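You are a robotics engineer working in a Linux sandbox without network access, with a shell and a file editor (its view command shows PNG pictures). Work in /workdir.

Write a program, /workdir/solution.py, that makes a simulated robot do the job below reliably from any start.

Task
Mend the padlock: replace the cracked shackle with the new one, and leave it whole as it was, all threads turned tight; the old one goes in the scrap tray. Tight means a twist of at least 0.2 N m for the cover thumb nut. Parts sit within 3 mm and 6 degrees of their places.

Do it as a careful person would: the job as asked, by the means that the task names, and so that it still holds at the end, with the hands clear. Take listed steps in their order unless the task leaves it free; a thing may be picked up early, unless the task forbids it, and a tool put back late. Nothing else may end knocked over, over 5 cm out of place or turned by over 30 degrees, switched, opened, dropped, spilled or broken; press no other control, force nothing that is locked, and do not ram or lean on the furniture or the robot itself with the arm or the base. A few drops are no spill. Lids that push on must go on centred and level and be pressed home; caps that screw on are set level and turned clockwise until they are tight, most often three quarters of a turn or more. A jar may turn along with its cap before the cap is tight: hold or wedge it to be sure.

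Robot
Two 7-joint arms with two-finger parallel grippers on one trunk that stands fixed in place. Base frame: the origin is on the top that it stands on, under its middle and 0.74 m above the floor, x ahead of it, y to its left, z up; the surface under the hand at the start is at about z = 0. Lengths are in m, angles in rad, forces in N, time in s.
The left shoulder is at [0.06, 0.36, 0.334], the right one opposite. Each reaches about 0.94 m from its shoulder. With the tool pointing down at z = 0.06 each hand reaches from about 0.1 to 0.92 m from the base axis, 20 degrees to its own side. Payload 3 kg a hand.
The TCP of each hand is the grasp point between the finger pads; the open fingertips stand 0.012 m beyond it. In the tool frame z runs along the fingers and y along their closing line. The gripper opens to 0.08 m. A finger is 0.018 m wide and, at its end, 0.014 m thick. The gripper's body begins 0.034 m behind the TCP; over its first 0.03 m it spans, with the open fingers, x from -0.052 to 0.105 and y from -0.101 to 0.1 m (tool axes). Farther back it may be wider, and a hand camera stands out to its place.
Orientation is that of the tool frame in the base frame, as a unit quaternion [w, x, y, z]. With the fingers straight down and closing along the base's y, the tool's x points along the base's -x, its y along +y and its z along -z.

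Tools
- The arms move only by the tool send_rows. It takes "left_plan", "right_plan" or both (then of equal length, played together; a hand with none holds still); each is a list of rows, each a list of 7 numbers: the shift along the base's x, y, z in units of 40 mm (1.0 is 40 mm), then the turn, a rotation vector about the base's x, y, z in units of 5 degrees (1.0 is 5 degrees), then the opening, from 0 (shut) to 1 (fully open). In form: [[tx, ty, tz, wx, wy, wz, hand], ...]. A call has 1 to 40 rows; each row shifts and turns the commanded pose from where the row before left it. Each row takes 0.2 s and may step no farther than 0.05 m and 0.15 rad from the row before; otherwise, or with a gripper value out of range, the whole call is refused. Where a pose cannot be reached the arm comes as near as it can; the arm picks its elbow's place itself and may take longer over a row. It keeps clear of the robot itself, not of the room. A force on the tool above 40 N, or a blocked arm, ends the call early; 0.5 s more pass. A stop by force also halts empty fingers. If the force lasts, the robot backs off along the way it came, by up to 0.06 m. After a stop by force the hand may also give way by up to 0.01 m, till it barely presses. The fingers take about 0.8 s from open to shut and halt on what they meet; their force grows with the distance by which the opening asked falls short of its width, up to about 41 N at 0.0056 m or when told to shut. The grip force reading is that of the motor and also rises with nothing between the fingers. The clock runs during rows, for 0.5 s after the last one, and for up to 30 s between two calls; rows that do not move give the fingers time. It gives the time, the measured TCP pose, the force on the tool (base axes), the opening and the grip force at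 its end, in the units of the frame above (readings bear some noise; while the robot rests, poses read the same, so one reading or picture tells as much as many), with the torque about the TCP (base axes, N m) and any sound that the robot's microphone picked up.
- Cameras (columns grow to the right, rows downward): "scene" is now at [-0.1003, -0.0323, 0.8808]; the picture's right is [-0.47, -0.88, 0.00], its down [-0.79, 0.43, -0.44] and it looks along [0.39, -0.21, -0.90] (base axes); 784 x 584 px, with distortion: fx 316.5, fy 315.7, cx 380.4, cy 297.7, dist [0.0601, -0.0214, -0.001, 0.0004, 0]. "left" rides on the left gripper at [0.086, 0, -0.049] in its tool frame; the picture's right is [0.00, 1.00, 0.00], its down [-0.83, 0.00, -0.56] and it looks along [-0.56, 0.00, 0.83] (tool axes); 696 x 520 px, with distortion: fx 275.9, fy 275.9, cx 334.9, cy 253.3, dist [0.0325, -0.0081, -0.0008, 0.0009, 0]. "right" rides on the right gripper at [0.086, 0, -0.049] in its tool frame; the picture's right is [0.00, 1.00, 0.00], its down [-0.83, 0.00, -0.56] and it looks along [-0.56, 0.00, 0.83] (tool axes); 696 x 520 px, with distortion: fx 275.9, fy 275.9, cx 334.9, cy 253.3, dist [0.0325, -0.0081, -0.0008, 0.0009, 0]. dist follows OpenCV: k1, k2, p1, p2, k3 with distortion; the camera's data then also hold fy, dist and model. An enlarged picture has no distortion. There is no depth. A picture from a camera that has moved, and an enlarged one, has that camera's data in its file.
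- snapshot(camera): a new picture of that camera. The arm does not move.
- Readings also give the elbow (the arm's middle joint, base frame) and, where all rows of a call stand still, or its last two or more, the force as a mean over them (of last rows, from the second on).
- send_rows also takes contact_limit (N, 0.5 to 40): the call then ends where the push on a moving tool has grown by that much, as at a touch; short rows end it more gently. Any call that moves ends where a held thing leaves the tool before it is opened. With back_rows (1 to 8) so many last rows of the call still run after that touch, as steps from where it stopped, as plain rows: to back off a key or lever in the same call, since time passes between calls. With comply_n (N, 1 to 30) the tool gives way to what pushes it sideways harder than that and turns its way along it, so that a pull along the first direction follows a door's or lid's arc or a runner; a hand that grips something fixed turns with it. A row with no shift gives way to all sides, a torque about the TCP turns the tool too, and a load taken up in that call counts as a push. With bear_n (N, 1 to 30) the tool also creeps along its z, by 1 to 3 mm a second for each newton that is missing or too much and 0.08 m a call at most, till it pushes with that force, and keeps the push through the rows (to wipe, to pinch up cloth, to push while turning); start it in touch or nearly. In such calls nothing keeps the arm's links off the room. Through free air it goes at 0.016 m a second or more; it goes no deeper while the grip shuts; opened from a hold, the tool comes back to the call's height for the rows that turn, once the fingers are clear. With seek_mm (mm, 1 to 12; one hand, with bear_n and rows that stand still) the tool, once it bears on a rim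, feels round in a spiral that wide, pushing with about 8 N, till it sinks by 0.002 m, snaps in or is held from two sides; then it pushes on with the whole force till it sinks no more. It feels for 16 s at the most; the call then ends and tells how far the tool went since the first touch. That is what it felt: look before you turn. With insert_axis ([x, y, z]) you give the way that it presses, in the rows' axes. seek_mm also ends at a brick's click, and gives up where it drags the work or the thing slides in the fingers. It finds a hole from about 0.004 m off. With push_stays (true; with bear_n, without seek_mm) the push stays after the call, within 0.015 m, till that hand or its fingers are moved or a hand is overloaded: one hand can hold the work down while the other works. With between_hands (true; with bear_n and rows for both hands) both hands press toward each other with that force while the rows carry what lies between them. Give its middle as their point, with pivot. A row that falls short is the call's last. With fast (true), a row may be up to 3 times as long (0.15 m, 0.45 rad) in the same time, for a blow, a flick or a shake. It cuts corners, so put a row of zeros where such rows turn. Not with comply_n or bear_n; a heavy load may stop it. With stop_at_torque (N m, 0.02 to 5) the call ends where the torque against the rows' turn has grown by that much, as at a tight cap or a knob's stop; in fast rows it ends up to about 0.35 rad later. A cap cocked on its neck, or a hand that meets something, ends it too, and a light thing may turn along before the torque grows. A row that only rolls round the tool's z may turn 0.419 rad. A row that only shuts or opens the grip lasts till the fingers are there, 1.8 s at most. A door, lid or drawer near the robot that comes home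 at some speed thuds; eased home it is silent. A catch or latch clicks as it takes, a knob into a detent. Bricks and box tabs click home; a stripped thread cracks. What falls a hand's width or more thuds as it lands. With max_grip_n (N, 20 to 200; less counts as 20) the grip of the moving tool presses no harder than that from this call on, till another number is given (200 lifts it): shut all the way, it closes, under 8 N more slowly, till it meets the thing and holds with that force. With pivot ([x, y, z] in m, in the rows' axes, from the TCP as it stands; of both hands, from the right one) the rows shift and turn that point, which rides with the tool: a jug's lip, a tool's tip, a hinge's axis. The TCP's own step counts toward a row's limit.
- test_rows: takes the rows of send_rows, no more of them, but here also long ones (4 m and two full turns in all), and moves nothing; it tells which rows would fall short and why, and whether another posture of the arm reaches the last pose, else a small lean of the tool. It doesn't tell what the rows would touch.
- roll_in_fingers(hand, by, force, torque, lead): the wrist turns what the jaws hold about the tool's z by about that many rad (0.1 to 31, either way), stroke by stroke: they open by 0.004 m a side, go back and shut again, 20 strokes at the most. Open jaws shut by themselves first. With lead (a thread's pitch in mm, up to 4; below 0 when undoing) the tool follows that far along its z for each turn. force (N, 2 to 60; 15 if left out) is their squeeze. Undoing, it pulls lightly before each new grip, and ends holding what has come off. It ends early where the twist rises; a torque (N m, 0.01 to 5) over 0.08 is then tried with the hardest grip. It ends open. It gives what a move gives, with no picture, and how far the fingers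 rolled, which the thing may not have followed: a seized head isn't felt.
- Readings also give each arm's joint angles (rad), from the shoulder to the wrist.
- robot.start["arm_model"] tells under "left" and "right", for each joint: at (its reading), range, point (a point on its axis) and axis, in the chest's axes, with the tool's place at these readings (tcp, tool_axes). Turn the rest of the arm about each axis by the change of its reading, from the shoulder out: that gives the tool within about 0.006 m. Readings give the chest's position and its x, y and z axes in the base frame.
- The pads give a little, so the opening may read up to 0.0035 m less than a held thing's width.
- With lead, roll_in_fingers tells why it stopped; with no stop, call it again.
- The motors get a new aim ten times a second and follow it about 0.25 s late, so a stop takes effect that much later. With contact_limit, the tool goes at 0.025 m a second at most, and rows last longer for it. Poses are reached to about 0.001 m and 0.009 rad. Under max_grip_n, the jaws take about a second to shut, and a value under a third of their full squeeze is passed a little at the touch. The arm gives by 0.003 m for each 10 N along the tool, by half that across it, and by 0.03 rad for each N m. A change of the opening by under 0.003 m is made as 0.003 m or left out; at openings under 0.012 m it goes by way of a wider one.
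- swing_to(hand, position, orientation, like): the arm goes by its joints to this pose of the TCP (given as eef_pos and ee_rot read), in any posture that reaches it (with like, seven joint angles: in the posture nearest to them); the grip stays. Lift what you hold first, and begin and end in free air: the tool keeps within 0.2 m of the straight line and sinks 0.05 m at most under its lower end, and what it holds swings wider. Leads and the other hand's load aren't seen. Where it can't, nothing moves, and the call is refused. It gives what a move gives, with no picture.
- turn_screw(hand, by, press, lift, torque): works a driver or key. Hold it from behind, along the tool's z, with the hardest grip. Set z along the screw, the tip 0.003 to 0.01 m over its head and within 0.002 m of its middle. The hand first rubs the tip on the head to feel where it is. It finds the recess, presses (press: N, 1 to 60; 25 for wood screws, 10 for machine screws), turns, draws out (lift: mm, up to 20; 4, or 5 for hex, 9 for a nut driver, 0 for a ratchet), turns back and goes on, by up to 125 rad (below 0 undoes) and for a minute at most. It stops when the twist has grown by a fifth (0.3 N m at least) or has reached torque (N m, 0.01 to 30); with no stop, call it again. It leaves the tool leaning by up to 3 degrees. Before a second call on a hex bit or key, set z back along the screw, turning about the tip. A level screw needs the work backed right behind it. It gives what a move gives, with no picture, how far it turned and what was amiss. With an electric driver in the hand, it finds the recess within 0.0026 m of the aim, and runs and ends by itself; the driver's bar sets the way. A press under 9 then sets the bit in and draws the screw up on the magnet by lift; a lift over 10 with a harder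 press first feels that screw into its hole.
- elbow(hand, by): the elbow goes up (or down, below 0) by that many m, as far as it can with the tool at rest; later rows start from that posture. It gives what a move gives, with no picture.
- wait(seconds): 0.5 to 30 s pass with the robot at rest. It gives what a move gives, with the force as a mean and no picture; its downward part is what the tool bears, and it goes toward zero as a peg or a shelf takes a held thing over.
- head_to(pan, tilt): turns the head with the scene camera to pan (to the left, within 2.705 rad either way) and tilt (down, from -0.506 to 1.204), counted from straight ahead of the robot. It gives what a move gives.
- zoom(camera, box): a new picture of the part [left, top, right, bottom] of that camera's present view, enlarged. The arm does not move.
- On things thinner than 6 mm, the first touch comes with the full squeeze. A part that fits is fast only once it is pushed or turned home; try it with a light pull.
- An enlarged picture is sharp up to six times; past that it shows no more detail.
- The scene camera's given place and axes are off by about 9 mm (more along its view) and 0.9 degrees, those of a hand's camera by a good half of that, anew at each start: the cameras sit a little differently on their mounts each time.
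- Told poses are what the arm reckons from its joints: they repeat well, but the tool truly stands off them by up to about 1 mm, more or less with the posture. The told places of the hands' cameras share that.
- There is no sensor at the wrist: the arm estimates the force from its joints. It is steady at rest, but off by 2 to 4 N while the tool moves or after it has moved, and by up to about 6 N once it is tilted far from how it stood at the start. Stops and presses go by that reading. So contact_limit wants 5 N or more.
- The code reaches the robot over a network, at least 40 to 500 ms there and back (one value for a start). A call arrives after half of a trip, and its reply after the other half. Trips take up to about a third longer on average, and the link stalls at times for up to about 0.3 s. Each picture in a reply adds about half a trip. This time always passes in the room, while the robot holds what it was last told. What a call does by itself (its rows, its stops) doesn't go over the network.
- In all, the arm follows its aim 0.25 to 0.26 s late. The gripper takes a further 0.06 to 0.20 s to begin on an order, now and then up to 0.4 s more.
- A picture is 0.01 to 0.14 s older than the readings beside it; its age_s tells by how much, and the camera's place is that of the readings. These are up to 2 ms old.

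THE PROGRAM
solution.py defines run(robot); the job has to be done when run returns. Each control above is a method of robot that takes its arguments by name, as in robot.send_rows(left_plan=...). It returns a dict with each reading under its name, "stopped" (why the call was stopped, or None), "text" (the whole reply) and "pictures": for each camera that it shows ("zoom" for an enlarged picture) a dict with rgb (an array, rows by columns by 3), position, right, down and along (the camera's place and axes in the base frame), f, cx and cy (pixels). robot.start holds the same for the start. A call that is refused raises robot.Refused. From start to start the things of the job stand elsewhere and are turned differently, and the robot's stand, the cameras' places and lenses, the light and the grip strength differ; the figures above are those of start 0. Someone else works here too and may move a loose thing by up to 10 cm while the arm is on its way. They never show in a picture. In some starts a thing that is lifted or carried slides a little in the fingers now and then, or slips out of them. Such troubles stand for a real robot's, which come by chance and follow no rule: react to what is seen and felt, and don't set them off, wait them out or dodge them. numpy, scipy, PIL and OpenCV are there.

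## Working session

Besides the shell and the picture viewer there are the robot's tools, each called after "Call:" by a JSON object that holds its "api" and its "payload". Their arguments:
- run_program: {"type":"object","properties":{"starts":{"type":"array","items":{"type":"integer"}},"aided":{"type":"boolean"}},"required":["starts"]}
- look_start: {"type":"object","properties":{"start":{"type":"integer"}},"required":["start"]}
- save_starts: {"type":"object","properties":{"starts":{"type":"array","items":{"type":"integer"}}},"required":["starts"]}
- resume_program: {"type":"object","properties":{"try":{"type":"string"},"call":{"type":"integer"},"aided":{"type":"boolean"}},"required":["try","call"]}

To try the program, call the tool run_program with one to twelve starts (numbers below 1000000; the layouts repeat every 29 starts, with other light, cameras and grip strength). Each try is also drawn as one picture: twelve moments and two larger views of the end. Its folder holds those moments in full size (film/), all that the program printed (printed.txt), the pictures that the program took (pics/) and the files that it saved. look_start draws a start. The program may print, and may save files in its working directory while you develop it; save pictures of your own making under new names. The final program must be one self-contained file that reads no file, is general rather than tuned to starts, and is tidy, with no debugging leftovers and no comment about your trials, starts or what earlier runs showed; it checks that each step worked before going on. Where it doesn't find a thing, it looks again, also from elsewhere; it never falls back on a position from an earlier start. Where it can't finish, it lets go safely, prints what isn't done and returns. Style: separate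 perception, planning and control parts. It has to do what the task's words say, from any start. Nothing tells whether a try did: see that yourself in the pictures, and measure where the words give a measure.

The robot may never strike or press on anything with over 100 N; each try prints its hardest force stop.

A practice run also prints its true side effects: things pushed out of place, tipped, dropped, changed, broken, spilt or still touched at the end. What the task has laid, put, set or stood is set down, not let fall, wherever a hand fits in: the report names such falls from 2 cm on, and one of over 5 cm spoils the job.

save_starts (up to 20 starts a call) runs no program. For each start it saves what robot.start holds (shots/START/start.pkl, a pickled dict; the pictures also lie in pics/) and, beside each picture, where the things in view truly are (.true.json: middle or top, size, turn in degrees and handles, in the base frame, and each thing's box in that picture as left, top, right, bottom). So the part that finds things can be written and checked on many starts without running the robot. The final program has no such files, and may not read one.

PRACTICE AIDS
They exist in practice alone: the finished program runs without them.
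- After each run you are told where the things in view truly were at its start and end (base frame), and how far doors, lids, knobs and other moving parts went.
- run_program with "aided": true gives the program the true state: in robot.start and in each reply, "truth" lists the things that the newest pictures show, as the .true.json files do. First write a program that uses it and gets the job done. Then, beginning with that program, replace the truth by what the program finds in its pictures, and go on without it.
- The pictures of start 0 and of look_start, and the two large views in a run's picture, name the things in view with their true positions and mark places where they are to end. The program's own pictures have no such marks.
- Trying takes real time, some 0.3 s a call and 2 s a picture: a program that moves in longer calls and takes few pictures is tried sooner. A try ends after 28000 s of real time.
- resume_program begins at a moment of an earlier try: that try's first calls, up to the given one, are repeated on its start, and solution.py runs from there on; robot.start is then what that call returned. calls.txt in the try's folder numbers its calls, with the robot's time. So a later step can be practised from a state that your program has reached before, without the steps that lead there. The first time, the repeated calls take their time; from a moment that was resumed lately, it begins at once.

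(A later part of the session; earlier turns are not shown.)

```bash
cd /workdir; cat src/60_job.py
```

```text
# ---------------------------------------------------------------------------------------------
# The job: getting about and looking
# ---------------------------------------------------------------------------------------------

HEAD_POSES = [(0.0, 1.2), (0.6, 1.0), (-0.6, 1.0), (0.0, 0.7)]
SCENE_ERROR = 25 * MM     # how far the scene camera may misplace a thing
# Views of the lock for a camera's calibration: the picture's reach, and for each view the hand's
# turn in degrees, how far it stands ahead of the lock and how high over the cover.
CALIBRATION = [(0.085, [(10, 0.01, 0.075), (90, 0.0, 0.13), (170, 0.0, 0.075)]),
               (0.055, [(180, 0.0, 0.045), (100, 0.06, 0.045), (80, 0.02, 0.11), (5, 0.01, 0.05)])]


class Workplace:
    """Both arms and the bench; one arm at a time works at the board, the other is parked."""

    def __init__(self, robot):
        self.robot = robot
        self.bench = Bench()
        self.left, self.right = Arm(robot, "left"), Arm(robot, "right")
        self.arm = self.right
        self.overview = None

    @property
    def hub(self):
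        """A place over the board that both hands reach at any yaw."""
        return apply(self.bench.board, (15 * MM, 30 * MM, 0))

    def other(self, arm):
        return self.left if arm is self.right else self.right

    def use(self, arm):
        """Have this arm at the board."""
        if arm is not self.arm:
            self.withdraw()
            self.note_surroundings(self.scene_view())
            self.arm = arm
        if arm.parked:
            arm.enter(self.hub)

    def withdraw(self):
        """Park the arm that is at the board."""
        arm = self.arm
        for _ in range(3):
            if arm.parked:
                return
            with suppress(Setback):
                self.travel(arm.doorstep(self.hub), opening=WIDEST)
                arm.leave()
            if not arm.parked:
                arm.raise_elbow()
        if not arm.parked:
            raise Unfinished(f"the {arm.side} arm does not get out of the way")

    def travel(self, goal, beyond=(), opening=None):
        """Go to a pose, if the arm can, and can go on from there through those `beyond`."""
        arm = self.arm
        lowest = LOWEST_EMPTY if arm.load is None else 0
        for route in plan_routes(arm.hand, goal, arm.wrist, arm.body(), self.bench.obstacles(4 * MM),
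                                 self.hub, lowest):
            if arm.can_follow([*route, *beyond]):
                arm.opening = arm.opening if opening is None else opening
                arm.follow(route)
                return True
        return False

    def scene_view(self, point=None, radius=None):
        """A new picture of the scene camera, enlarged round a point if one is given."""
        camera = None if self.overview is None else self.overview.camera
        if point is None:
            return View(self.robot.snapshot(camera="scene")["pictures"]["scene"], camera)
        reply = self.robot.zoom(camera="scene", box=self.overview.box_round(point, radius))
        return View(reply["pictures"]["zoom"], camera)

    def note_surroundings(self, view):
        """Take note of the leaflet and the tray, from a scene picture without the arms in it."""
        self.overview = view
        heights = leaflet_heights(view, self.bench.board, Relief.low, Relief.high, Relief.step)
        self.bench.leaflet = Relief(heights)
        self.note_tray(view, SCENE_ERROR)

    def note_tray(self, view, error):
        """Tells whether a picture shows the tray; notes its place if that is off by over `error`."""
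        bench = self.bench
        last = bench.parts.get(TRAY, bench.board @ TRAY_ON_BOARD)
        fit = (recognise([view], TRAY, [last], bench.fixtures)
               or find_part(view, TRAY, last[:3, 3], 0.12, bench.fixtures))
        if fit is not None and gap_between(fit.pose, last)[0] > error:
            bench.parts[TRAY] = fit.pose
        return fit is not None

    def survey(self):
        """Find the board with the scene camera, and with it roughly the lock."""
        for pan, tilt in HEAD_POSES:
            self.robot.head_to(pan=pan, tilt=tilt)
            view = self.scene_view()
            board = find_board(view, (-0.1, -0.6), (0.7, 0.6), 5 * MM, np.radians(np.arange(0, 360, 3)))
            if board is not None:
                break
        else:
            raise Unfinished("the repair board is not to be seen")
        self.overview = view
        finer = find_board_near(view, board, np.radians(4))
        self.place_board(board if finer is None else finer)

    def follow_board(self):
        """Look whether the board has been shifted, with all that lies on it."""
        self.withdraw()
        bench, view = self.bench, self.scene_view()
        board = find_board_near(view, bench.board, np.radians(12))
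        if board is not None:
            distance, angle = gap_between(board, bench.board)
            if distance > 4.5 * MM or angle > np.radians(1.5):
                bench.move_board(board)
        self.note_surroundings(view)

    def place_board(self, board):
        bench = self.bench
        bench.set_board(board)
        bench.parts.update({CASE: board @ CASE_ON_BOARD, TRAY: board @ TRAY_ON_BOARD})
        bench.parts.update({part: bench.seat(part) for part in (OLD_SHACKLE, COVER, NUT)})
        self.note_surroundings(self.overview)

    def calibrate_camera(self, arm):
        """Find how this hand's camera sits and where exactly the whole lock lies."""
        self.use(arm)
        for reach, stations in CALIBRATION:
            views, result = [], None
            for turn in np.radians([0, 35, 70]):
                for yaw, ahead, height in stations:
                    cover = self.bench.seat(COVER)
                    look = pose(yaw=-arm.wrist.sense * (np.radians(yaw) + turn)) @ pose((ahead, 0, height))
                    if self.travel(cover @ look):
                        views.append(arm.look(cover[:3, 3], reach))
                result = calibrate(views, self.bench.seat(NUT))
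                if result is not None:
                    break
            if result is None:
                raise Unfinished(f"the {arm.side} hand's camera does not find the lock")
            correction, case = result
            arm.mount = arm.mount @ correction
            board = case @ inverse(CASE_ON_BOARD)
            self.overview.camera = board @ inverse(self.bench.board) @ self.overview.camera
            self.place_board(board)

    def measure_lock(self, views):
        """Bring the case's pose up to date from pictures of it, open or covered."""
        part, offset = (COVER, SEAT[COVER]) if self.bench.seated(COVER) else (CASE, np.eye(4))
        expected = self.bench.parts[CASE] @ offset
        fit = fit_part(views, part, expected, LYING)
        if fit.support < 0.4:
            fit = best_of([fit_part(views, part, shifted(expected, shift), LYING)
                           for shift in arc((0, 0, 0), 6 * MM, spacing=6 * MM)[0]])
        if fit.support >= 0.4:
            self.bench.move_lock(fit.pose @ inverse(offset))

    def examine(self, part, views, guess):
        """Fit a part near a pose in these views, or None."""
        bench = self.bench
        if isinstance(part, Shackle) and gap_between(guess, bench.seat(part))[0] < 10 * MM:
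            undisturbed = bench.is_seat(part, guess)
            self.measure_lock(views)
            seat = bench.seat(part)
            if part is OLD_SHACKLE and undisturbed and part.spottiness(views[-1], seat) > 0.15:
                return Fit(seat, 1.0, views)
            if part is NEW_SHACKLE:
                fit = fit_part(views, NEW_SHACKLE_IN_CASE, seat, LYING)
                if fit.support >= 0.7:
                    return fit
        return recognise(views, part, [guess], bench.surfaces(part))

    def inspect(self, part, guess):
        """Look closely for a part near a pose, with whichever hand gets there."""
        point = apply(guess, part.middle)
        for arm in (self.arm, self.other(self.arm)):
            self.use(arm)
            looks = plan_looks(point, arm.hand, self.bench.obstacles(4 * MM))
            if any(self.travel(look, opening=WIDEST) for look in looks):
                view = arm.look(point, part.size + 22 * MM)
                return (self.examine(part, [view], guess)
                        or find_part(arm.look(point, part.size + 60 * MM), part, point, 0.06,
                                     self.bench.surfaces(part)))
        return None

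    def gauge_nut(self):
        """Fit the nut on its stud from two sides, which also tells its height; or None."""
        self.use(self.arm)
        arm, nut, views = self.arm, self.bench.parts[NUT], []
        place = at_height(nut, self.bench.seat(NUT)[2, 3] + HOVER)
        yaws = arm.wrist.yaws(place).mean() + np.array([-0.5, 0.5]) * np.pi
        for yaw in sorted(yaws, key=lambda yaw: abs(yaw - arm.wrist.yaw(arm.hand))):
            if self.travel(pose(place[:3, 3], yaw), opening=WIDEST):
                views.append(arm.look(self.bench.seat(COVER)[:3, 3], COVER.size))
        if len(views) < 2:
            return None
        fit = fit_part(views, NUT, nut, UPRIGHT)
        self.measure_lock(views)
        return fit if fit.support >= NUT.least_support else None

    def sightings(self, part):
        """Places where a part may be: where it last was, then what the scene camera shows."""
        bench = self.bench
        if part in bench.parts:
            yield bench.parts.pop(part)
        self.withdraw()
        self.note_surroundings(self.scene_view())
        relief, found = bench.surfaces(part), []
        for y in (0.14, -0.14):
            point = apply(bench.board, (0, y, BOARD_TOP))
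            found += search_part(self.scene_view(point, 0.19), part, point - 0.17, point + 0.17,
                                 BOARD_TOP + 4 * MM, count=4)
        for score, guess in sorted(found, key=lambda entry: -entry[0])[:5]:
            if score > 0.3 and relief.under(apply(guess, part.middle)) < 0.04:
                yield guess
        for spot in grid(-0.5 * BOARD_HALF, 0.85 * BOARD_HALF, 0.1, BOARD_TOP + part.rest_height):
            yield bench.board @ pose(spot)

    def locate(self, part):
        """Look where a part lies now, and search for it if it is not where it was."""
        fit = self.gauge_nut() if part is NUT and self.bench.seated(NUT) else None
        if fit is None:
            fit = next(filter(None, (self.inspect(part, guess) for guess in self.sightings(part))), None)
        if fit is None:
            raise Unfinished(f"the {part.name} is not to be found")
        self.bench.parts[part] = fit.pose
        return fit


# ---------------------------------------------------------------------------------------------
# The job: handling the parts
# ---------------------------------------------------------------------------------------------

TRIES, TRIES_PER_ARM = 12, 4
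SLIDE_IN = 1.5 * MM       # a shackle goes down this far out of its grooves' ends
# Where to try again, in mm from the aim, when a part does not go down into its seat.
RETRY_OFFSETS = [(0, 0), (0.9, 0), (0, 0.9), (-0.9, 0), (0, -0.9),
                 (1.3, 1.3), (-1.3, 1.3), (-1.3, -1.3), (1.3, -1.3)]


def pick_up(place, part, fit):
    """Grip a part and lift it a little; False if this arm has no grip on it."""
    arm, bench = place.arm, place.bench
    goal = bench.seat(part) if part in (COVER, NEW_SHACKLE) else None
    grips = plan_grips(part, fit.pose, bench.obstacles(2 * MM, part), arm.hand, arm.wrist, goal)
    reached = (g for g in grips if place.travel(levelled(g.hover), [g.hover, g.hand], g.opening))
    grip = next(reached, None)
    if grip is None:
        return False
    view = arm.look(apply(fit.pose, part.middle), part.size + 8 * MM)
    again = place.examine(part, fit.views + [view], fit.pose) or place.examine(part, [view], fit.pose)
    if again is None or gap_between(again.pose, fit.pose)[0] > 6 * MM:
        raise Setback(f"the {part.name} is no longer where it was")
    bench.parts[part] = again.pose
    grip = plan_grip(grip.hold, again.pose, bench.obstacles(1 * MM, part))
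    if grip is None:
        raise Setback(f"there is no room for the fingers at the {part.name}")
    arm.opening = grip.opening
    arm.align(grip.hover)
    if not arm.sink(grip.hand, 12 * MM, grip.slack + 0.7 * MM):
        raise Setback(f"the fingers met something on their way to the {part.name}")
    close_on(arm, part, grip.hold)
    error = (inverse(grip.hand) @ arm.hand)[:3, 3] * [1, 0, 1]
    take_up(place, part, shifted(inverse(grip.hand) @ again.pose, -error))
    return True


def close_on(arm, part, hold):
    arm.squeeze(hold.width)
    if not -4.5 * MM < arm.gap - hold.width < 2 * MM:
        raise Setback(f"the fingers did not close on the {part.name}")


def take_up(place, part, held):
    """Note how the part sits in the shut fingers, and lift it off its rest."""
    arm = place.arm
    arm.load = Load(part, held, arm.gap + MM)
    del place.bench.parts[part]
    review_load(arm)
    lift = 8 * MM + part.size * np.sin(tilt_of(arm.hand))
    if arm.feel(shifted(arm.hand, lift * UP), 2 * MM, SNAG):
        raise Setback(f"the {part.name} does not come off")
    if tilt_of(arm.hand) > FLAT_ENOUGH / 2:
        arm.follow([levelled(arm.hand)])


def review_load(arm):
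    """Look at the held part and follow it if it has slid; tells whether its pose is known."""
    load = arm.load
    part, first = load.part, load.seen is None
    if part is OLD_SHACKLE:
        return False
    expected = arm.hand @ (load.held if first else load.seen)
    view = arm.look(apply(expected, part.middle), part.size + 4 * MM)
    fit, slid = follow_part(view, part, expected, FREE if first else UNMOVED)
    if fit.support < 0.75 * part.least_support:
        return False
    if slid:
        load.held = inverse(arm.hand) @ fit.pose @ inverse(expected) @ arm.hand @ load.held
    if slid or first:
        load.seen = inverse(arm.hand) @ fit.pose
    return True


def let_go(place):
    arm = place.arm
    load = arm.load
    place.bench.parts[load.part] = arm.hand @ load.held
    arm.open_to(load.width + 10 * MM)
    arm.rise(HOVER)


def lay_down(place, targets):
    """Lay the load at the first of these poses that the arm reaches; False if it reaches none."""
    arm, obstacles, taken = place.arm, place.bench.obstacles(3 * MM), []
    for target in targets[:24]:
        if any(gap_between(target, other)[0] < 0.06 for other in taken):
            continue
        hand = arm.load.hand_for(target)
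        onward = [hand, shifted(hand, 1.5 * HOVER * UP)]
        if place.travel(raised_clear(hand, arm.body(), obstacles, 18 * MM), onward):
            known = review_load(arm)
            hand = arm.load.hand_for(target)
            arm.align(at_height(hand, arm.hand[2, 3]))
            arm.sink(shifted(hand, -3 * MM * UP), 9 * MM, 4 * MM)
            if not known or arm.hand[2, 3] < hand[2, 3] + 6 * MM:
                let_go(place)
                return True
            arm.rise(HOVER)
            taken.append(target)
    return False


def lay_aside(place):
    arm = place.arm
    review_load(arm)
    return lay_down(place, plan_places(arm.load, place.bench, arm.hand,
                                       [place.left.wrist, place.right.wrist]))


def discard(place):
    """Lay the load in the scrap tray, after a look from above at where that stands."""
    arm, bench = place.arm, place.bench
    tray = bench.parts[TRAY][:3, 3]
    overlooks = (shifted(arm.load.hand_for(target), (TRAY.height + 4 * MM) * UP)
                 for target in tray_places(arm.load, bench))
    if any(place.travel(overlook) for overlook in overlooks):
        if not place.note_tray(arm.look(tray, TRAY.size + 0.1), 0):
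            return False
    return lay_down(place, tray_places(arm.load, bench))


def fit_in(place):
    """Put the load into its seat in the lock; False if it has to be gripped anew for that."""
    arm, bench = place.arm, place.bench
    load = arm.load
    part = load.part
    offset = {NUT: (0, 0, THREAD_LENGTH), NEW_SHACKLE: (SLIDE_IN, 0, 0)}.get(part, (0, 0, 0))

    def aim():
        target = bench.seat(part) @ pose(offset)
        if part is NUT:
            target = pose(target[:3, 3], yaw_of(load.held) + arm.wrist.yaws(target).mean())
        return target

    def over(hand, least=HEADROOM):
        return raised_clear(hand, arm.body(), bench.obstacles(4 * MM), least)

    def well_held():
        return (review_load(arm) and tilt_of(load.held) < FLAT_ENOUGH
                and load.fits_at(aim(), bench.obstacles(1 * MM)))

    if not well_held():
        return False
    hand = load.hand_for(aim())
    look = pose([*bench.parts[CASE][:2, 3], over(hand)[2, 3]], yaw_of(hand)) @ pose((0.061, 0, 0))
    if place.travel(over(look, 0), [over(hand), hand]):
        place.measure_lock([arm.look(bench.parts[CASE][:3, 3], CASE.size + 4 * MM)])
    hand = load.hand_for(aim())
    if not (place.travel(over(hand), [hand]) and well_held()):
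        return False
    height = arm.hand[2, 3]
    for dx, dy in RETRY_OFFSETS:
        hand = shifted(load.hand_for(aim()), (dx * MM, dy * MM, 0))
        arm.align(at_height(hand, height))
        if arm.sink(shifted(hand, -2 * MM * UP), 25 * MM, 3.2 * MM):
            if part is NEW_SHACKLE:
                arm.feel(shifted(levelled(arm.hand), -SLIDE_IN * bench.parts[CASE][:3, 0]), 0.5 * MM)
            let_go(place)
            return True
        arm.rise(4 * MM)
        height = arm.hand[2, 3]
        if not well_held():
            break
    return False


def recover(place):
    """After a setback: put down or write off what was held, and lift the open hand clear."""
    arm = place.arm
    if arm.load is not None and arm.gap < arm.load.width - 5 * MM:
        place.bench.let_fall(arm.load.part, arm.hand @ arm.load.held)
        arm.load = None
    if arm.load is not None:
        drop = place.bench.surfaces().clearance(apply(arm.hand, arm.body()))
        try:
            arm.sink(shifted(levelled(arm.hand), -(max(drop, 0) + 20 * MM) * UP), 40 * MM, MM)
        except Setback:
            return recover(place)
        return let_go(place)
    if not arm.parked:
        arm.open_to(arm.gap + 10 * MM)
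        with suppress(Setback):
            arm.rise(max(0, LOWEST_EMPTY + 20 * MM - arm.hand[2, 3]))


def bring(place, part, arms, deliver, arrived):
    """Take a part to its goal till a look shows that it is there; the arms try it by turns."""
    place.use(arms[0])
    for attempt in range(TRIES + 1):
        arm = arms[attempt // TRIES_PER_ARM % len(arms)]
        try:
            fit = place.locate(part)
            if arrived(part):
                return
            if attempt == TRIES:
                break
            if place.arm is not arm:
                place.use(arm)
                fit = place.locate(part)
            take = unscrew if part is NUT and place.bench.seated(NUT) else pick_up
            if not take(place, part, fit):
                place.use(place.other(place.arm))
                if not take(place, part, place.locate(part)):
                    raise Unfinished(f"neither hand can grip the {part.name} where it lies")
            if deliver(place):
                continue
            if not lay_aside(place):
                raise Setback(f"there is no place for the {part.name}")
        except Setback as setback:
            print(f"Trying again: {setback}.")
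            recover(place)
        place.follow_board()
    raise Unfinished(f"the {part.name} did not get to its place")


# ---------------------------------------------------------------------------------------------
# The job: the thumb nut's thread
# ---------------------------------------------------------------------------------------------

NUT_OPENING = NUT_HOLD.width + 12 * MM
NUT_IN_HAND = pose((0, 0, NUT_HOLD.depths[1] - FINGER_TIP))
SEAT_TORQUE = 0.2         # N m; a stroke ends where the twist reading has grown by this
LOOSE_TORQUE = 0.1        # N m; a nut that bears less still runs free
TIGHT_TORQUE = 0.26       # N m; the 0.2 asked for and a margin for the measurement
FIRMING_STEP, FIRMING_STEPS = np.radians(8), 9


def nut_rise(place):
    """How far the nut stands over its seat."""
    return place.bench.parts[NUT][2, 3] - place.bench.seat(NUT)[2, 3]


def nut_hand(place, rise, yaw):
    """The hand's pose round the nut when that stands so far over its seat."""
    seat = place.bench.seat(NUT)[2, 3]
    height = seat + np.clip(rise, 0, THREAD_LENGTH) - NUT_IN_HAND[2, 3]
    return pose([*place.bench.parts[NUT][:2, 3], height], yaw)


def reach_for_nut(place, sense):
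    """Put the open fingers round the nut, wound back for turning it; gives the free yaws or None."""
    arm, rise = place.arm, nut_rise(place)
    ends = arm.wrist.yaws(place.bench.parts[NUT])[::sense]
    for share in ((0, 1), (0.15, 0.85), (0, 0.6), (0.4, 1), (0.3, 0.7)):
        first, last = np.interp(share, (0, 1), ends)
        hand = nut_hand(place, rise, first)
        sweep = [nut_hand(place, 0, yaw) for yaw in np.linspace(first, last, 20)]
        if place.travel(shifted(hand, HOVER * UP), [hand, *sweep], NUT_OPENING):
            arm.align(shifted(hand, 20 * MM * UP))
            if not arm.sink(hand, 12 * MM, 1.5 * MM):
                raise Setback("the fingers met something on their way to the thumb nut")
            return first, last
    return None


def wind_back(place, rise, yaw):
    """Open the fingers and take them back round the nut for the next stroke."""
    arm = place.arm
    arm.open_to(NUT_OPENING)
    hand = nut_hand(place, rise, yaw)
    arm.roll(arm.wrist.turn(arm.hand, hand))
    if gap_between(arm.hand, hand)[0] > 0.6 * MM:
        arm.align(hand)


def unscrew(place, part, fit):
    """Turn the nut off its stud and lift it a little; False if this arm cannot."""
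    arm = place.arm
    for _ in range(3):
        rise = nut_rise(place)
        loose = rise > THREAD_LENGTH - 1.2 * MM
        yaws = reach_for_nut(place, 1)
        if yaws is None:
            return False
        goal = THREAD_LENGTH + 0.5 * THREAD_PITCH
        rise = min(rise, goal - 0.7 * THREAD_PITCH)
        while True:
            close_on(arm, NUT, NUT_HOLD)
            turn = min(yaws[1] - yaws[0], (goal - rise) / THREAD_PITCH * 2 * np.pi + 0.2)
            turned, stopped = arm.roll(turn, turn / (2 * np.pi) * THREAD_PITCH)
            if stopped or turned < turn / 2:
                raise Setback("the hand was stopped while it turned the thumb nut")
            rise += turned / (2 * np.pi) * THREAD_PITCH
            if rise >= goal:
                break
            wind_back(place, rise, yaws[0])
        if loose:
            take_up(place, NUT, NUT_IN_HAND)
            return True
        place.bench.parts[NUT] = arm.hand @ NUT_IN_HAND
        arm.open_to(NUT_OPENING)
        arm.rise(HOVER)
        place.locate(NUT)
        if not place.bench.seated(NUT):
            raise Setback("the thumb nut has left its stud")
    raise Unfinished("the thumb nut does not come loose")


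def turn_over(place):
    """Turn the held nut over by passing it to the other hand, which then carries it on."""
    giver, taker = place.arm, place.other(place.arm)
    face = giver.load.seen[:3, 3] - (NUT.height - NUT.collar) * UP

    def taking(hand, facing):
        return pose(apply(hand, face), rotation=facing[:3, :3]) @ inverse(NUT_IN_HAND)

    def possible(meeting):
        give = meeting[giver.side]
        take = taking(give, meeting[taker.side])
        return (giver.can_follow([giver.way_out[0], give, give @ STAND_OFF, giver.way_out[1]])
                and taker.can_follow([taker.way_out[1], take @ STAND_OFF, take]))

    meeting = place.travel(giver.doorstep(place.hub)) and next(filter(possible, plan_meetings()), None)
    if not meeting:
        raise Unfinished("the thumb nut lies upside down and the hands cannot turn it over")
    try:
        giver.follow([giver.way_out[0], meeting[giver.side]])
        take = taking(giver.hand, meeting[taker.side])
        taker.opening, taker.parked = NUT_OPENING, False
        taker.follow([taker.way_out[1], take @ STAND_OFF])
        taker.align(take @ pose((0, 0, 20 * MM)))
        taker.align(take)
        close_on(taker, NUT, NUT_HOLD)
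        taker.load, place.arm = Load(NUT, NUT_IN_HAND, taker.gap + MM), taker
    finally:
        if not taker.parked:
            place.other(place.arm).back_away()
        place.arm.follow([place.arm.way_out[0], place.arm.doorstep(place.hub)])


def put_nut_on(place):
    """Set the held nut on its stud, the right way up."""
    arm = place.arm
    if review_load(arm):
        nut = arm.hand @ arm.load.seen
        if NUT.upside_down(arm.look(apply(nut, NUT.middle), NUT.size), nut):
            print("The thumb nut is upside down; turning it over.")
            turn_over(place)
    return fit_in(place)


def firm_up(place):
    """Turn on by small steps till the nut is tight or proves loose; gives the twist that it bore twice.

    The torque reading changes with each motion of the arm, so a step's twist is taken from how
    far the reading drops as the fingers open.
    """
    arm, twists = place.arm, []
    for step in range(FIRMING_STEPS):
        close_on(arm, NUT, NUT_HOLD)
        arm.send([arm.row(turn=-FIRMING_STEP * UP), arm.row(), arm.row()])
        wound = arm.torque
        arm.open_to(NUT_OPENING)
        twists = sorted([*twists, wound - arm.torque], reverse=True)
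        if step >= 1 and twists[1] >= TIGHT_TORQUE or step >= 2 and twists[0] < LOOSE_TORQUE:
            break
    return twists[1]


def screw_down(place):
    """Turn the nut clockwise till it bears a firm twist; gives that twist."""
    arm, rise = place.arm, nut_rise(place)
    yaws = reach_for_nut(place, -1)
    if yaws is None:
        raise Setback("the hand cannot turn round the thumb nut")
    stroke = yaws[1] - yaws[0] + FIRMING_STEP * FIRMING_STEPS
    twist_borne = 0.0
    while rise > -2.5 * THREAD_PITCH:
        close_on(arm, NUT, NUT_HOLD)
        before = arm.hand
        descent = min(-stroke / (2 * np.pi) * THREAD_PITCH, max(rise, 0))
        _, stopped = arm.roll(stroke, -descent, stop_at_torque=SEAT_TORQUE)
        if stopped or rise < THREAD_PITCH:
            twist_borne = firm_up(place)
            if twist_borne >= TIGHT_TORQUE:
                break
        rise += min(arm.wrist.turn(before, arm.hand), -0.5) / (2 * np.pi) * THREAD_PITCH
        wind_back(place, rise, yaws[0])
    place.bench.parts[NUT] = nut_hand(place, rise, 0) @ NUT_IN_HAND
    arm.open_to(NUT_OPENING)
    arm.rise(HOVER)
    return twist_borne


def fasten_nut(place):
    """Put the nut on its stud and tighten it, till it is both down and tight."""
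    for _ in range(4):
        arms = [place.arm, place.other(place.arm)]
        bring(place, NUT, arms, put_nut_on, place.bench.seated)
        try:
            twist_borne = screw_down(place)
            place.locate(NUT)
            if twist_borne >= TIGHT_TORQUE and place.bench.seated(NUT) and nut_rise(place) < 1.5 * MM:
                print(f"The thumb nut is down and bore {twist_borne:.2f} N m.")
                return
            if nut_rise(place) > THREAD_LENGTH / 2:
                print("Trying again: the thumb nut has not taken its thread.")
                bring(place, NUT, arms, lay_aside, place.bench.laid_aside)
        except Setback as setback:
            print(f"Trying again: {setback}.")
            recover(place)
            place.follow_board()
            place.use(place.other(place.arm))
    raise Unfinished("the thumb nut is not tight")


# ---------------------------------------------------------------------------------------------
# The job: its steps
# ---------------------------------------------------------------------------------------------


def scrap_old_shackle(place):
    def in_tray(part):
        if place.bench.seated(part):
            return False
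        place.locate(TRAY)
        return place.bench.in_tray(part)

    bring(place, OLD_SHACKLE, [place.left], discard, in_tray)


def prepare(place):
    place.left.park_from_start()
    place.right.park_from_start()
    place.survey()
    place.calibrate_camera(place.right)
    place.locate(NEW_SHACKLE)
    place.calibrate_camera(place.left)


def run(robot):
    place = Workplace(robot)
    bench, left, right = place.bench, place.left, place.right
    steps = [
        ("find the lock and the new shackle", lambda: prepare(place)),
        ("take the thumb nut off", lambda: bring(place, NUT, [left, right], lay_aside, bench.laid_aside)),
        ("take the cover off", lambda: bring(place, COVER, [left, right], lay_aside, bench.laid_aside)),
        ("put the cracked shackle in the scrap tray", lambda: scrap_old_shackle(place)),
        ("put the new shackle in", lambda: bring(place, NEW_SHACKLE, [right, left], fit_in, bench.seated)),
        ("put the cover on", lambda: bring(place, COVER, [right, left], fit_in, bench.seated)),
        ("screw the thumb nut on tight", lambda: fasten_nut(place)),
        ("see that the cracked shackle is still in the tray", lambda: scrap_old_shackle(place)),
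        ("take the hands away", place.withdraw),
    ]
    for number, (name, step) in enumerate(steps):
        try:
            step()
        except (Unfinished, Setback, robot.Refused) as trouble:
            print(f"Stopping: {trouble}.")
            try:
                recover(place)
            except (Setback, robot.Refused) as more:
                print(f"The hand could not be drawn back: {more}.")
            print("Not done: " + "; ".join(name for name, _ in steps[number:]) + ".")
            return
    print("The padlock is mended.")
```

```bash
cd /workdir; cat runs/026_start50/printed.txt | tail -20; grep -v "follow_part\|fit_leaning\|recognise" runs/026_start50/log.txt | tail -40 | cut -c1-260; echo; cat runs/026_start49/printed.txt | tail; grep -v "follow_part\|fit_leaning\|recognise" runs/026_start49/log.txt | tail -30 | cut -c1-260
```

```text
437 Trying again: the new shackle slipped out of the fingers.
602 Trying again: the thumb nut is no longer where it was.
816 The thumb nut is down and bore 0.26 N m.
838 Stopping: the right arm does not get out of the way.
839 Not done: see that the cracked shackle is still in the tray; take the hands away.
 784.1    . 540 r 10  (147.2 -29.9 50.8) yaw -97.1 tilt 0.2 F [-1.0, -0.4, 0.5] Mz -0.06 gap 0.0385 0.0 q7 -132  
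 785.6    . 541 r 2  (147.4 -29.9 50.8) yaw -97.4 tilt 0.0 F [-0.6, -0.1, 0.1] Mz -0.01 gap 0.0248 41.2 q7 -132  
 787.1    . 542 r 10 {'stop_at_torque': 0.2} (147.2 -29.5 50.6) yaw -161.4 tilt 0.2 F [-0.8, 0.3, -1.2] Mz -0.28 gap 0.0244 39.9 q7 -69 stopped in row 5 (right hand): the torque grew by the amount asked; the commanded pose is now the measured one 
 788.1    . 543 r 2  (147.2 -29.5 50.6) yaw -161.4 tilt 0.2 F [-0.8, 0.3, -1.3] Mz -0.31 gap 0.0244 39.8 q7 -69  
 789.4    . 544 r 3  (147.1 -29.5 50.5) yaw -168.4 tilt 0.2 F [-0.7, 0.5, 0.1] Mz 0.11 gap 0.0244 40.2 q7 -61  
 790.5    . 545 r 1  (147.1 -29.4 50.5) yaw -168.9 tilt 0.2 F [-1.0, 0.7, 0.3] Mz -0.15 gap 0.0374 0.0 q7 -61  
 791.7    . 546 r 2  (147.1 -29.5 50.4) yaw -168.9 tilt 0.2 F [-1.2, 0.6, 0.1] Mz -0.17 gap 0.0244 40.0 q7 -61  
 792.9    . 547 r 3  (147.1 -29.4 50.4) yaw -176.6 tilt 0.2 F [0.6, 0.6, -0.3] Mz 0.11 gap 0.0252 41.6 q7 -53  
 794.0    . 548 r 1  (147.2 -29.4 50.4) yaw -177.1 tilt 0.2 F [0.0, -0.1, -0.3] Mz -0.11 gap 0.0381 0.0 q7 -53  
 795.3    . 549 r 2  (147.2 -29.4 50.4) yaw -177.0 tilt 0.2 F [0.2, -0.1, 0.0] Mz -0.1 gap 0.0252 44.1 q7 -53  
 796.5    . 550 r 3  (147.2 -29.4 50.3) yaw 175.1 tilt 0.2 F [0.1, -1.0, 1.1] Mz 0.02 gap 0.0248 43.1 q7 -45  
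 797.6    . 551 r 1  (147.2 -29.4 50.3) yaw 175.1 tilt 0.1 F [-0.1, -0.5, -0.2] Mz -0.17 gap 0.0377 0.0 q7 -45  
 799.0    . 552 r 2  (147.2 -29.4 50.3) yaw 175.1 tilt 0.2 F [-0.2, -0.5, 0.0] Mz -0.17 gap 0.0248 44.2 q7 -45  
 800.3    . 553 r 3  (147.1 -29.3 50.1) yaw 167.1 tilt 0.1 F [-0.4, 0.0, -0.8] Mz 0.07 gap 0.0244 41.6 q7 -37  
 801.4    . 554 r 1  (147.1 -29.3 50.1) yaw 167.1 tilt 0.1 F [-0.5, 0.2, -0.6] Mz -0.05 gap 0.0374 0.1 q7 -37  
 802.8    . 555 r 2  (147.2 -29.5 51.2) yaw 167.0 tilt 0.1 F [-0.4, -0.8, 0.6] Mz -0.14 gap 0.0244 39.3 q7 -37  
 804.1    . 556 r 3  (146.7 -29.3 51.1) yaw 159.5 tilt 0.1 F [-0.6, 0.9, 1.1] Mz 0.32 gap 0.0244 40.3 q7 -30  
 805.2    . 557 r 1  (147.7 -29.1 51.2) yaw 158.9 tilt 0.1 F [-0.3, 0.5, -0.7] Mz -0.21 gap 0.0377 0.0 q7 -29  
 805.2 firm_up twist 0.26
 806.1    . 558 r 1  (147.6 -29.1 51.2) yaw 158.9 tilt 0.1 F [-0.4, 0.6, -1.1] Mz -0.21 gap 0.0377 0.1 q7 -29  
 807.4    . 559 r 3  (147.3 -29.2 95.5) yaw 158.9 tilt 0.1 F [0.7, 1.2, -0.8] Mz -0.3 gap 0.0377 0.0 q7 -37  
 809.8    . 561 r 8  (147.3 -29.9 92.8) yaw -153.8 tilt 0.1 F [0.1, 1.2, -0.4] Mz -0.15 gap 0.0799 0.3 q7 -82  
 809.8    # 562 zoom {'camera': 'right', 'box': [218, 156, 472, 346]}
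 815.9    . 564 r 25  (146.9 -29.7 92.8) yaw 26.0 tilt 0.3 F [0.5, 0.9, -0.2] Mz -0.01 gap 0.0799 0.0 q7 72  
 815.9    # 565 zoom {'camera': 'right', 'box': [211, 205, 428, 367]}
 815.9 measure_lock (157.9 -29.8 27.0) yaw -1.5 tilt 0.0
 815.9 gauge_nut (147.2 -29.0 48.5) yaw -0.0 tilt 0.0 sup 0.93
 815.9 locate === thumb nut (147.2 -29.0 48.5) yaw -0.0 tilt 0.0 sup 0.93
 815.9 PRINT The thumb nut is down and bore 0.26 N m.
 818.6    . 567 r 7  (195.4 -0.2 149.8) yaw 45.0 tilt 0.2 F [-1.2, 0.4, -0.7] Mz -0.01 gap 0.0799 0.1 q7 56  
 826.5    . 569 r 22  (435.7 -366.4 320.9) yaw 8.9 tilt 1.2 F [-0.4, -0.1, -0.2] Mz -0.19 gap 0.0799 0.1 q7 35 stopped in row 20 (right hand): the arm was blocked; the commanded pose is now the measured one 
 829.3    # 570 elbow {'hand': 'right', 'by': 0.15}
 831.8    . 572 r 14  (434.4 -353.3 320.8) yaw 10.5 tilt 4.4 F [-2.3, 1.1, -0.1] Mz -0.2 gap 0.0799 0.0 q7 34 stopped in row 2 (right hand): the arm was blocked (forearm on something outside); the commanded pose is now the measured one 
 833.7    # 573 elbow {'hand': 'right', 'by': 0.15}
 835.6    . 575 r 14  (434.0 -349.3 321.3) yaw 11.1 tilt 5.0 F [-1.1, 1.1, -0.8] Mz -0.23 gap 0.0799 0.2 q7 31 stopped in row 2 (right hand): the arm was blocked (forearm on something outside); the commanded pose is now the measured one 
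 837.5    # 576 elbow {'hand': 'right', 'by': 0.15}
 837.5 PRINT Stopping: the right arm does not get out of the way.
 838.3    . 577 r 1  (433.9 -349.3 321.4) yaw 11.1 tilt 5.1 F [-0.8, -0.3, -0.2] Mz -0.16 gap 0.0799 0.1 q7 0  
 839.3    . 578 r 2  (433.8 -349.1 321.3) yaw 11.1 tilt 0.1 F [-1.0, 0.4, 0.5] Mz -0.1 gap 0.0799 0.0 q7 5  
 839.3 PRINT Not done: see that the cracked shackle is still in the tray; take the hands away.

71 Stopping: the right arm does not get out of the way.
74 Not done: find the lock and the new shackle; take the thumb nut off; take the cover off; put the cracked shackle in the scrap tray; put the new shackle in; put the cover on; screw the thumb nut on tight; see that the cracked shackle is still in the tray; take the hands away.
  56.7    ? 46 right hand would fall short: row 5 (row 5: the arm would meet the robot's body; short by 0.027 m and 0.0 rad; no clear posture reaches the last pose f
  62.3    . 48 r 6  (175.6 212.1 90.4) yaw 75.0 tilt 0.2 F [1.0, -2.0, -0.2] Mz -0.07 gap 0.08 0.1 q7 11  
  62.3    # 49 zoom {'camera': 'right', 'box': [149, 74, 517, 349]}
  62.3 examine new shackle 1 views (186.1 189.2 16.0) yaw -50.6 tilt 0.0 sup 0.95
  62.3 locate === new shackle (186.1 189.2 16.0) yaw -50.6 tilt 0.0 sup 0.95
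  62.3    ? 50 right hand would fall short: row 1 (row 1: the arm would meet the other arm; short by 0.058 m and 0.0 rad; another posture of the arm reaches the last
  62.3    ? 51 right hand would fall short: row 1, 2 (row 1: the arm would meet the other arm; short by 0.058 m and 0.0 rad; another posture of the arm reaches the l
  62.3    ? 52 right hand would fall short: row 1 (row 1: the arm would meet the other arm; short by 0.058 m and 0.0 rad; another posture of the arm reaches the last
  62.3    ? 53 right hand would fall short: row 1 (row 1: the arm would meet the other arm; short by 0.058 m and 0.0 rad; another posture of the arm reaches the last
  62.3    ? 54 right hand would fall short: row 1, 2, 3, 4 (row 1: the arm would meet the other arm; short by 0.075 m and 0.0 rad; another posture of the arm reaches
  62.3    ? 55 right hand would fall short: row 1, 2, 3, 4 (row 1: the arm would meet the other arm; short by 0.075 m and 0.0 rad; another posture of the arm reaches
  65.5    # 56 elbow {'hand': 'right', 'by': 0.15}
  65.5    ? 57 right hand would fall short: row 1 (row 1: the arm would meet the other arm; short by 0.058 m and 0.0 rad; another posture of the arm reaches the last
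  65.5    ? 58 right hand would fall short: row 1, 2 (row 1: the arm would meet the other arm; short by 0.058 m and 0.0 rad; another posture of the arm reaches the l
  65.5    ? 59 right hand would fall short: row 1 (row 1: the arm would meet the other arm; short by 0.058 m and 0.0 rad; another posture of the arm reaches the last
  65.5    ? 60 right hand would fall short: row 1 (row 1: the arm would meet the other arm; short by 0.058 m and 0.0 rad; another posture of the arm reaches the last
  65.5    ? 61 right hand would fall short: row 1, 2, 3, 4, 5 (row 1: the arm would meet the other arm; short by 0.075 m and 0.0 rad; another posture of the arm reac
  65.5    ? 62 right hand would fall short: row 1, 2, 3, 4 (row 1: the arm would meet the other arm; short by 0.075 m and 0.0 rad; another posture of the arm reaches
  68.3    # 63 elbow {'hand': 'right', 'by': 0.15}
  68.3    ? 64 right hand would fall short: row 1 (row 1: the arm would meet the other arm; short by 0.058 m and 0.0 rad; another posture of the arm reaches the last
  68.3    ? 65 right hand would fall short: row 1, 2 (row 1: the arm would meet the other arm; short by 0.058 m and 0.0 rad; another posture of the arm reaches the l
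  68.3    ? 66 right hand would fall short: row 1 (row 1: the arm would meet the other arm; short by 0.058 m and 0.0 rad; another posture of the arm reaches the last
  68.3    ? 67 right hand would fall short: row 1 (row 1: the arm would meet the other arm; short by 0.058 m and 0.0 rad; another posture of the arm reaches the last
  68.3    ? 68 right hand would fall short: row 1, 2, 3, 4, 5 (row 1: the arm would meet the other arm; short by 0.075 m and 0.0 rad; another posture of the arm reac
  68.3    ? 69 right hand would fall short: row 1, 2, 3, 4 (row 1: the arm would meet the other arm; short by 0.075 m and 0.0 rad; another posture of the arm reaches
  71.1    # 70 elbow {'hand': 'right', 'by': 0.15}
  71.1 PRINT Stopping: the right arm does not get out of the way.
  72.1    . 71 r 1  (175.7 212.2 90.5) yaw 75.0 tilt 0.1 F [1.0, -2.2, -0.3] Mz -0.06 gap 0.08 0.0 q7 11  
  73.7    . 72 r 2  (175.7 212.1 90.6) yaw 75.0 tilt 0.1 F [0.7, -1.8, -0.1] Mz -0.04 gap 0.08 0.1 q7 5  
  73.7 PRINT Not done: find the lock and the new shackle; take the thumb nut off; take the cover off; put the cracked shackle in the scrap tray; put the new shackle in; put the cover on; screw the thumb nut on tight; see that the cracked shackle is still in th
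```

```bash
cd /workdir; cat devtail.py | head -80; tail -15 runs/026_start50/calls.txt | cut -c1-220; ls runs | tail -30
```

```text
# ---- development logging ----
import builtins, time as _time, traceback as _tb, pickle as _pk
_LOG = open('log.txt', 'w'); _T = [0.0, 0]; _TRUTH = {}
def log(*a): builtins.print('%6.1f' % _T[0], *a, file=_LOG, flush=True)
def print(*a): builtins.print('%.0f' % _T[0], *a); log('PRINT', *a)
def ps(T): return '(%.1f %.1f %.1f) yaw %.1f tilt %.1f' % (*(T[:3, 3] * 1000), np.degrees(yaw_of(T)), np.degrees(tilt_of(T)))
def pf(f): return None if f is None else '%s sup %.2f' % (ps(f.pose), f.support)
class _Robot:
    def __init__(s, r): s._r = r; s.start = r.start; s.Refused = r.Refused
    def __getattr__(s, name):
        f = getattr(s._r, name)
        def call(**k):
            _T[1] += 1
            r = f(**k)
            _T[0] = r.get('time', _T[0])
            if name == 'send_rows':
                side = 'left' if 'left_plan' in k else 'right'
                w, x, y, z = r[side + '_ee_rot']
                H = pose(r[side + '_eef_pos'], rotation=Rotation.from_quat([x, y, z, w]).as_matrix() @ TOOL_TO_HAND)
                extra = [l for l in r['text'].split('head pan')[-1].split('\n')[1:] if 'so far' not in l and l != r['stopped']]
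                log('   .', _T[1], side[0], len(k[side + '_plan']), {a: b for a, b in k.items() if 'plan' not in a} or '', ps(H), 'F', r[side + '_wrist_force'], 'Mz', r[side + '_moment'][2], 'gap', r[side + '_finger_gap'], r[side + '_gripper_force'], 'q7 %.0f' % np.degrees(r[side + '_joint angles'][6]), r['stopped'] or '', extra or '')
            elif name == 'test_rows':
                if 'fall short' in r['text']: log('   ?', _T[1], r['text'][:150].replace('\n', '|'))
            else:
                log('   #', _T[1], name, k)
                for t in r.get('truth', []):
                    if 'mend' not in t['name']:
                        v = (t.get('centre'), t.get('yaw'), t.get('tilt'))
                        if _TRUTH.get(t['name']) != v: _TRUTH[t['name']] = v; log('      TRUTH', t['name'], *v)
            return r
        return call
def _wrap(owner, name, show):
    f = owner[name] if isinstance(owner, dict) else getattr(owner, name)
    def g(*a, **k):
        r = f(*a, **k)
        m = show(r, *a, **k)
        if m is not None: log(name, m)
        return r
    if isinstance(owner, dict): owner[name] = g
    else: setattr(owner, name, g)
_G = globals()
_wrap(_G, 'calibrate', lambda r, *a: 'None' if r is None else '%s %s case %s' % ((r[0][:3, 3] * 1000).round(1), np.degrees(Rotation.from_matrix(r[0][:3, :3]).as_rotvec()).round(2), ps(r[1])))
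_wrap(_G, 'fit_leaning', lambda r, v, p, g: '%s %d views %s' % (p.name, len(v), pf(r)))
_wrap(_G, 'recognise', lambda r, v, p, g, rel: '%s -> %s %s' % (p.name, pf(r), '' if r is None or not isinstance(p, Shackle) else 'spot %.3f' % p.spottiness(v[-1], r.pose)))
_wrap(_G, 'search_part', lambda r, v, p, *a, **k: '%s %s' % (p.name, ['%.2f %s' % (s, ps(T)[:-9]) for s, T in r]))
_wrap(_G, 'follow_part', lambda r, *a: '%s %s' % (pf(r[0]), 'SLID' if r[1] else ''))
_wrap(_G, 'review_load', lambda r, arm: 'IN HAND %s seen %s | held %s' % (r, None if arm.load.seen is None else ps(arm.load.seen), ps(arm.load.held)))
_wrap(_G, 'plan_grips', lambda r, p, *a: '%s %s' % (p.name, ['%s w%.0f %.2f %s' % ((np.array(g.hold.point) * 1000).round(), g.hold.width * 1000, g.cost, ps(g.hand)[:-9]) for g in r[:3]]))
_wrap(_G, 'plan_places', lambda r, *a: '%d %s' % (len(r), [ps(T)[:-9] for T in r[:3]]))
_wrap(_G, 'firm_up', lambda r, p: 'twist %.2f' % r)
_wrap(Arm, 'resume_posture', lambda r, s: '%s %s' % (s.joints.round(2), s.rest_posture.round(2)))
_wrap(_G, 'fit_in', lambda r, *a: str(r))
_wrap(Workplace, 'measure_lock', lambda r, s, v: ps(s.bench.parts[CASE]))
_wrap(Workplace, 'examine', lambda r, s, p, v, g: '%s %d views %s' % (p.name, len(v), pf(r)))
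_wrap(Workplace, 'note_tray', lambda r, s, v, e: '%s %s' % (r, ps(s.bench.parts[TRAY]) if r and TRAY in s.bench.parts else ''))
_wrap(Workplace, 'gauge_nut', lambda r, s: str(pf(r)))
_wrap(Workplace, 'locate', lambda r, s, p: '=== %s %s' % (p.name, pf(r)))
_wrap(Arm, 'sink', lambda r, s, goal, step, slack: '%s goal %s off %s' % (r, ps(goal)[:-9], ((s.hand - goal)[:3, 3] * 1000).round(1)))
_look = Arm.look
_CORR = {}
def _look2(s, *a):
    v = _look(s, *a); _CORR[_T[1]] = (s.mount, s.hand); _pk.dump(_CORR, open('corr.pkl', 'wb')); return v
Arm.look = _look2
_run = run
def run(robot):
    try: _run(_Robot(robot))
    except Exception:
        log(_tb.format_exc()); builtins.print(_tb.format_exc()[-900:])
564 815.9 s send_rows
565 816.1 s zoom
566 816.5 s test_rows
567 818.6 s send_rows
568 818.8 s test_rows
569 826.5 s send_rows
570 829.3 s elbow
571 829.5 s test_rows
572 831.8 s send_rows
573 833.7 s elbow
574 833.9 s test_rows
575 835.6 s send_rows
576 837.5 s elbow
577 838.3 s send_rows
578 839.3 s send_rows
021_start21
022_start1
022_start11
022_start12
022_start17
022_start21
022_start22
022_start23
022_start25
022_start6
022_start7
022_start8
022_start9
023_start13
024_start13
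025_start13
025_start14
025_start18
026_start31
026_start34
026_start35
026_start41
026_start42
026_start43
026_start45
026_start47
026_start49
026_start50
026_start54
026_start55
```

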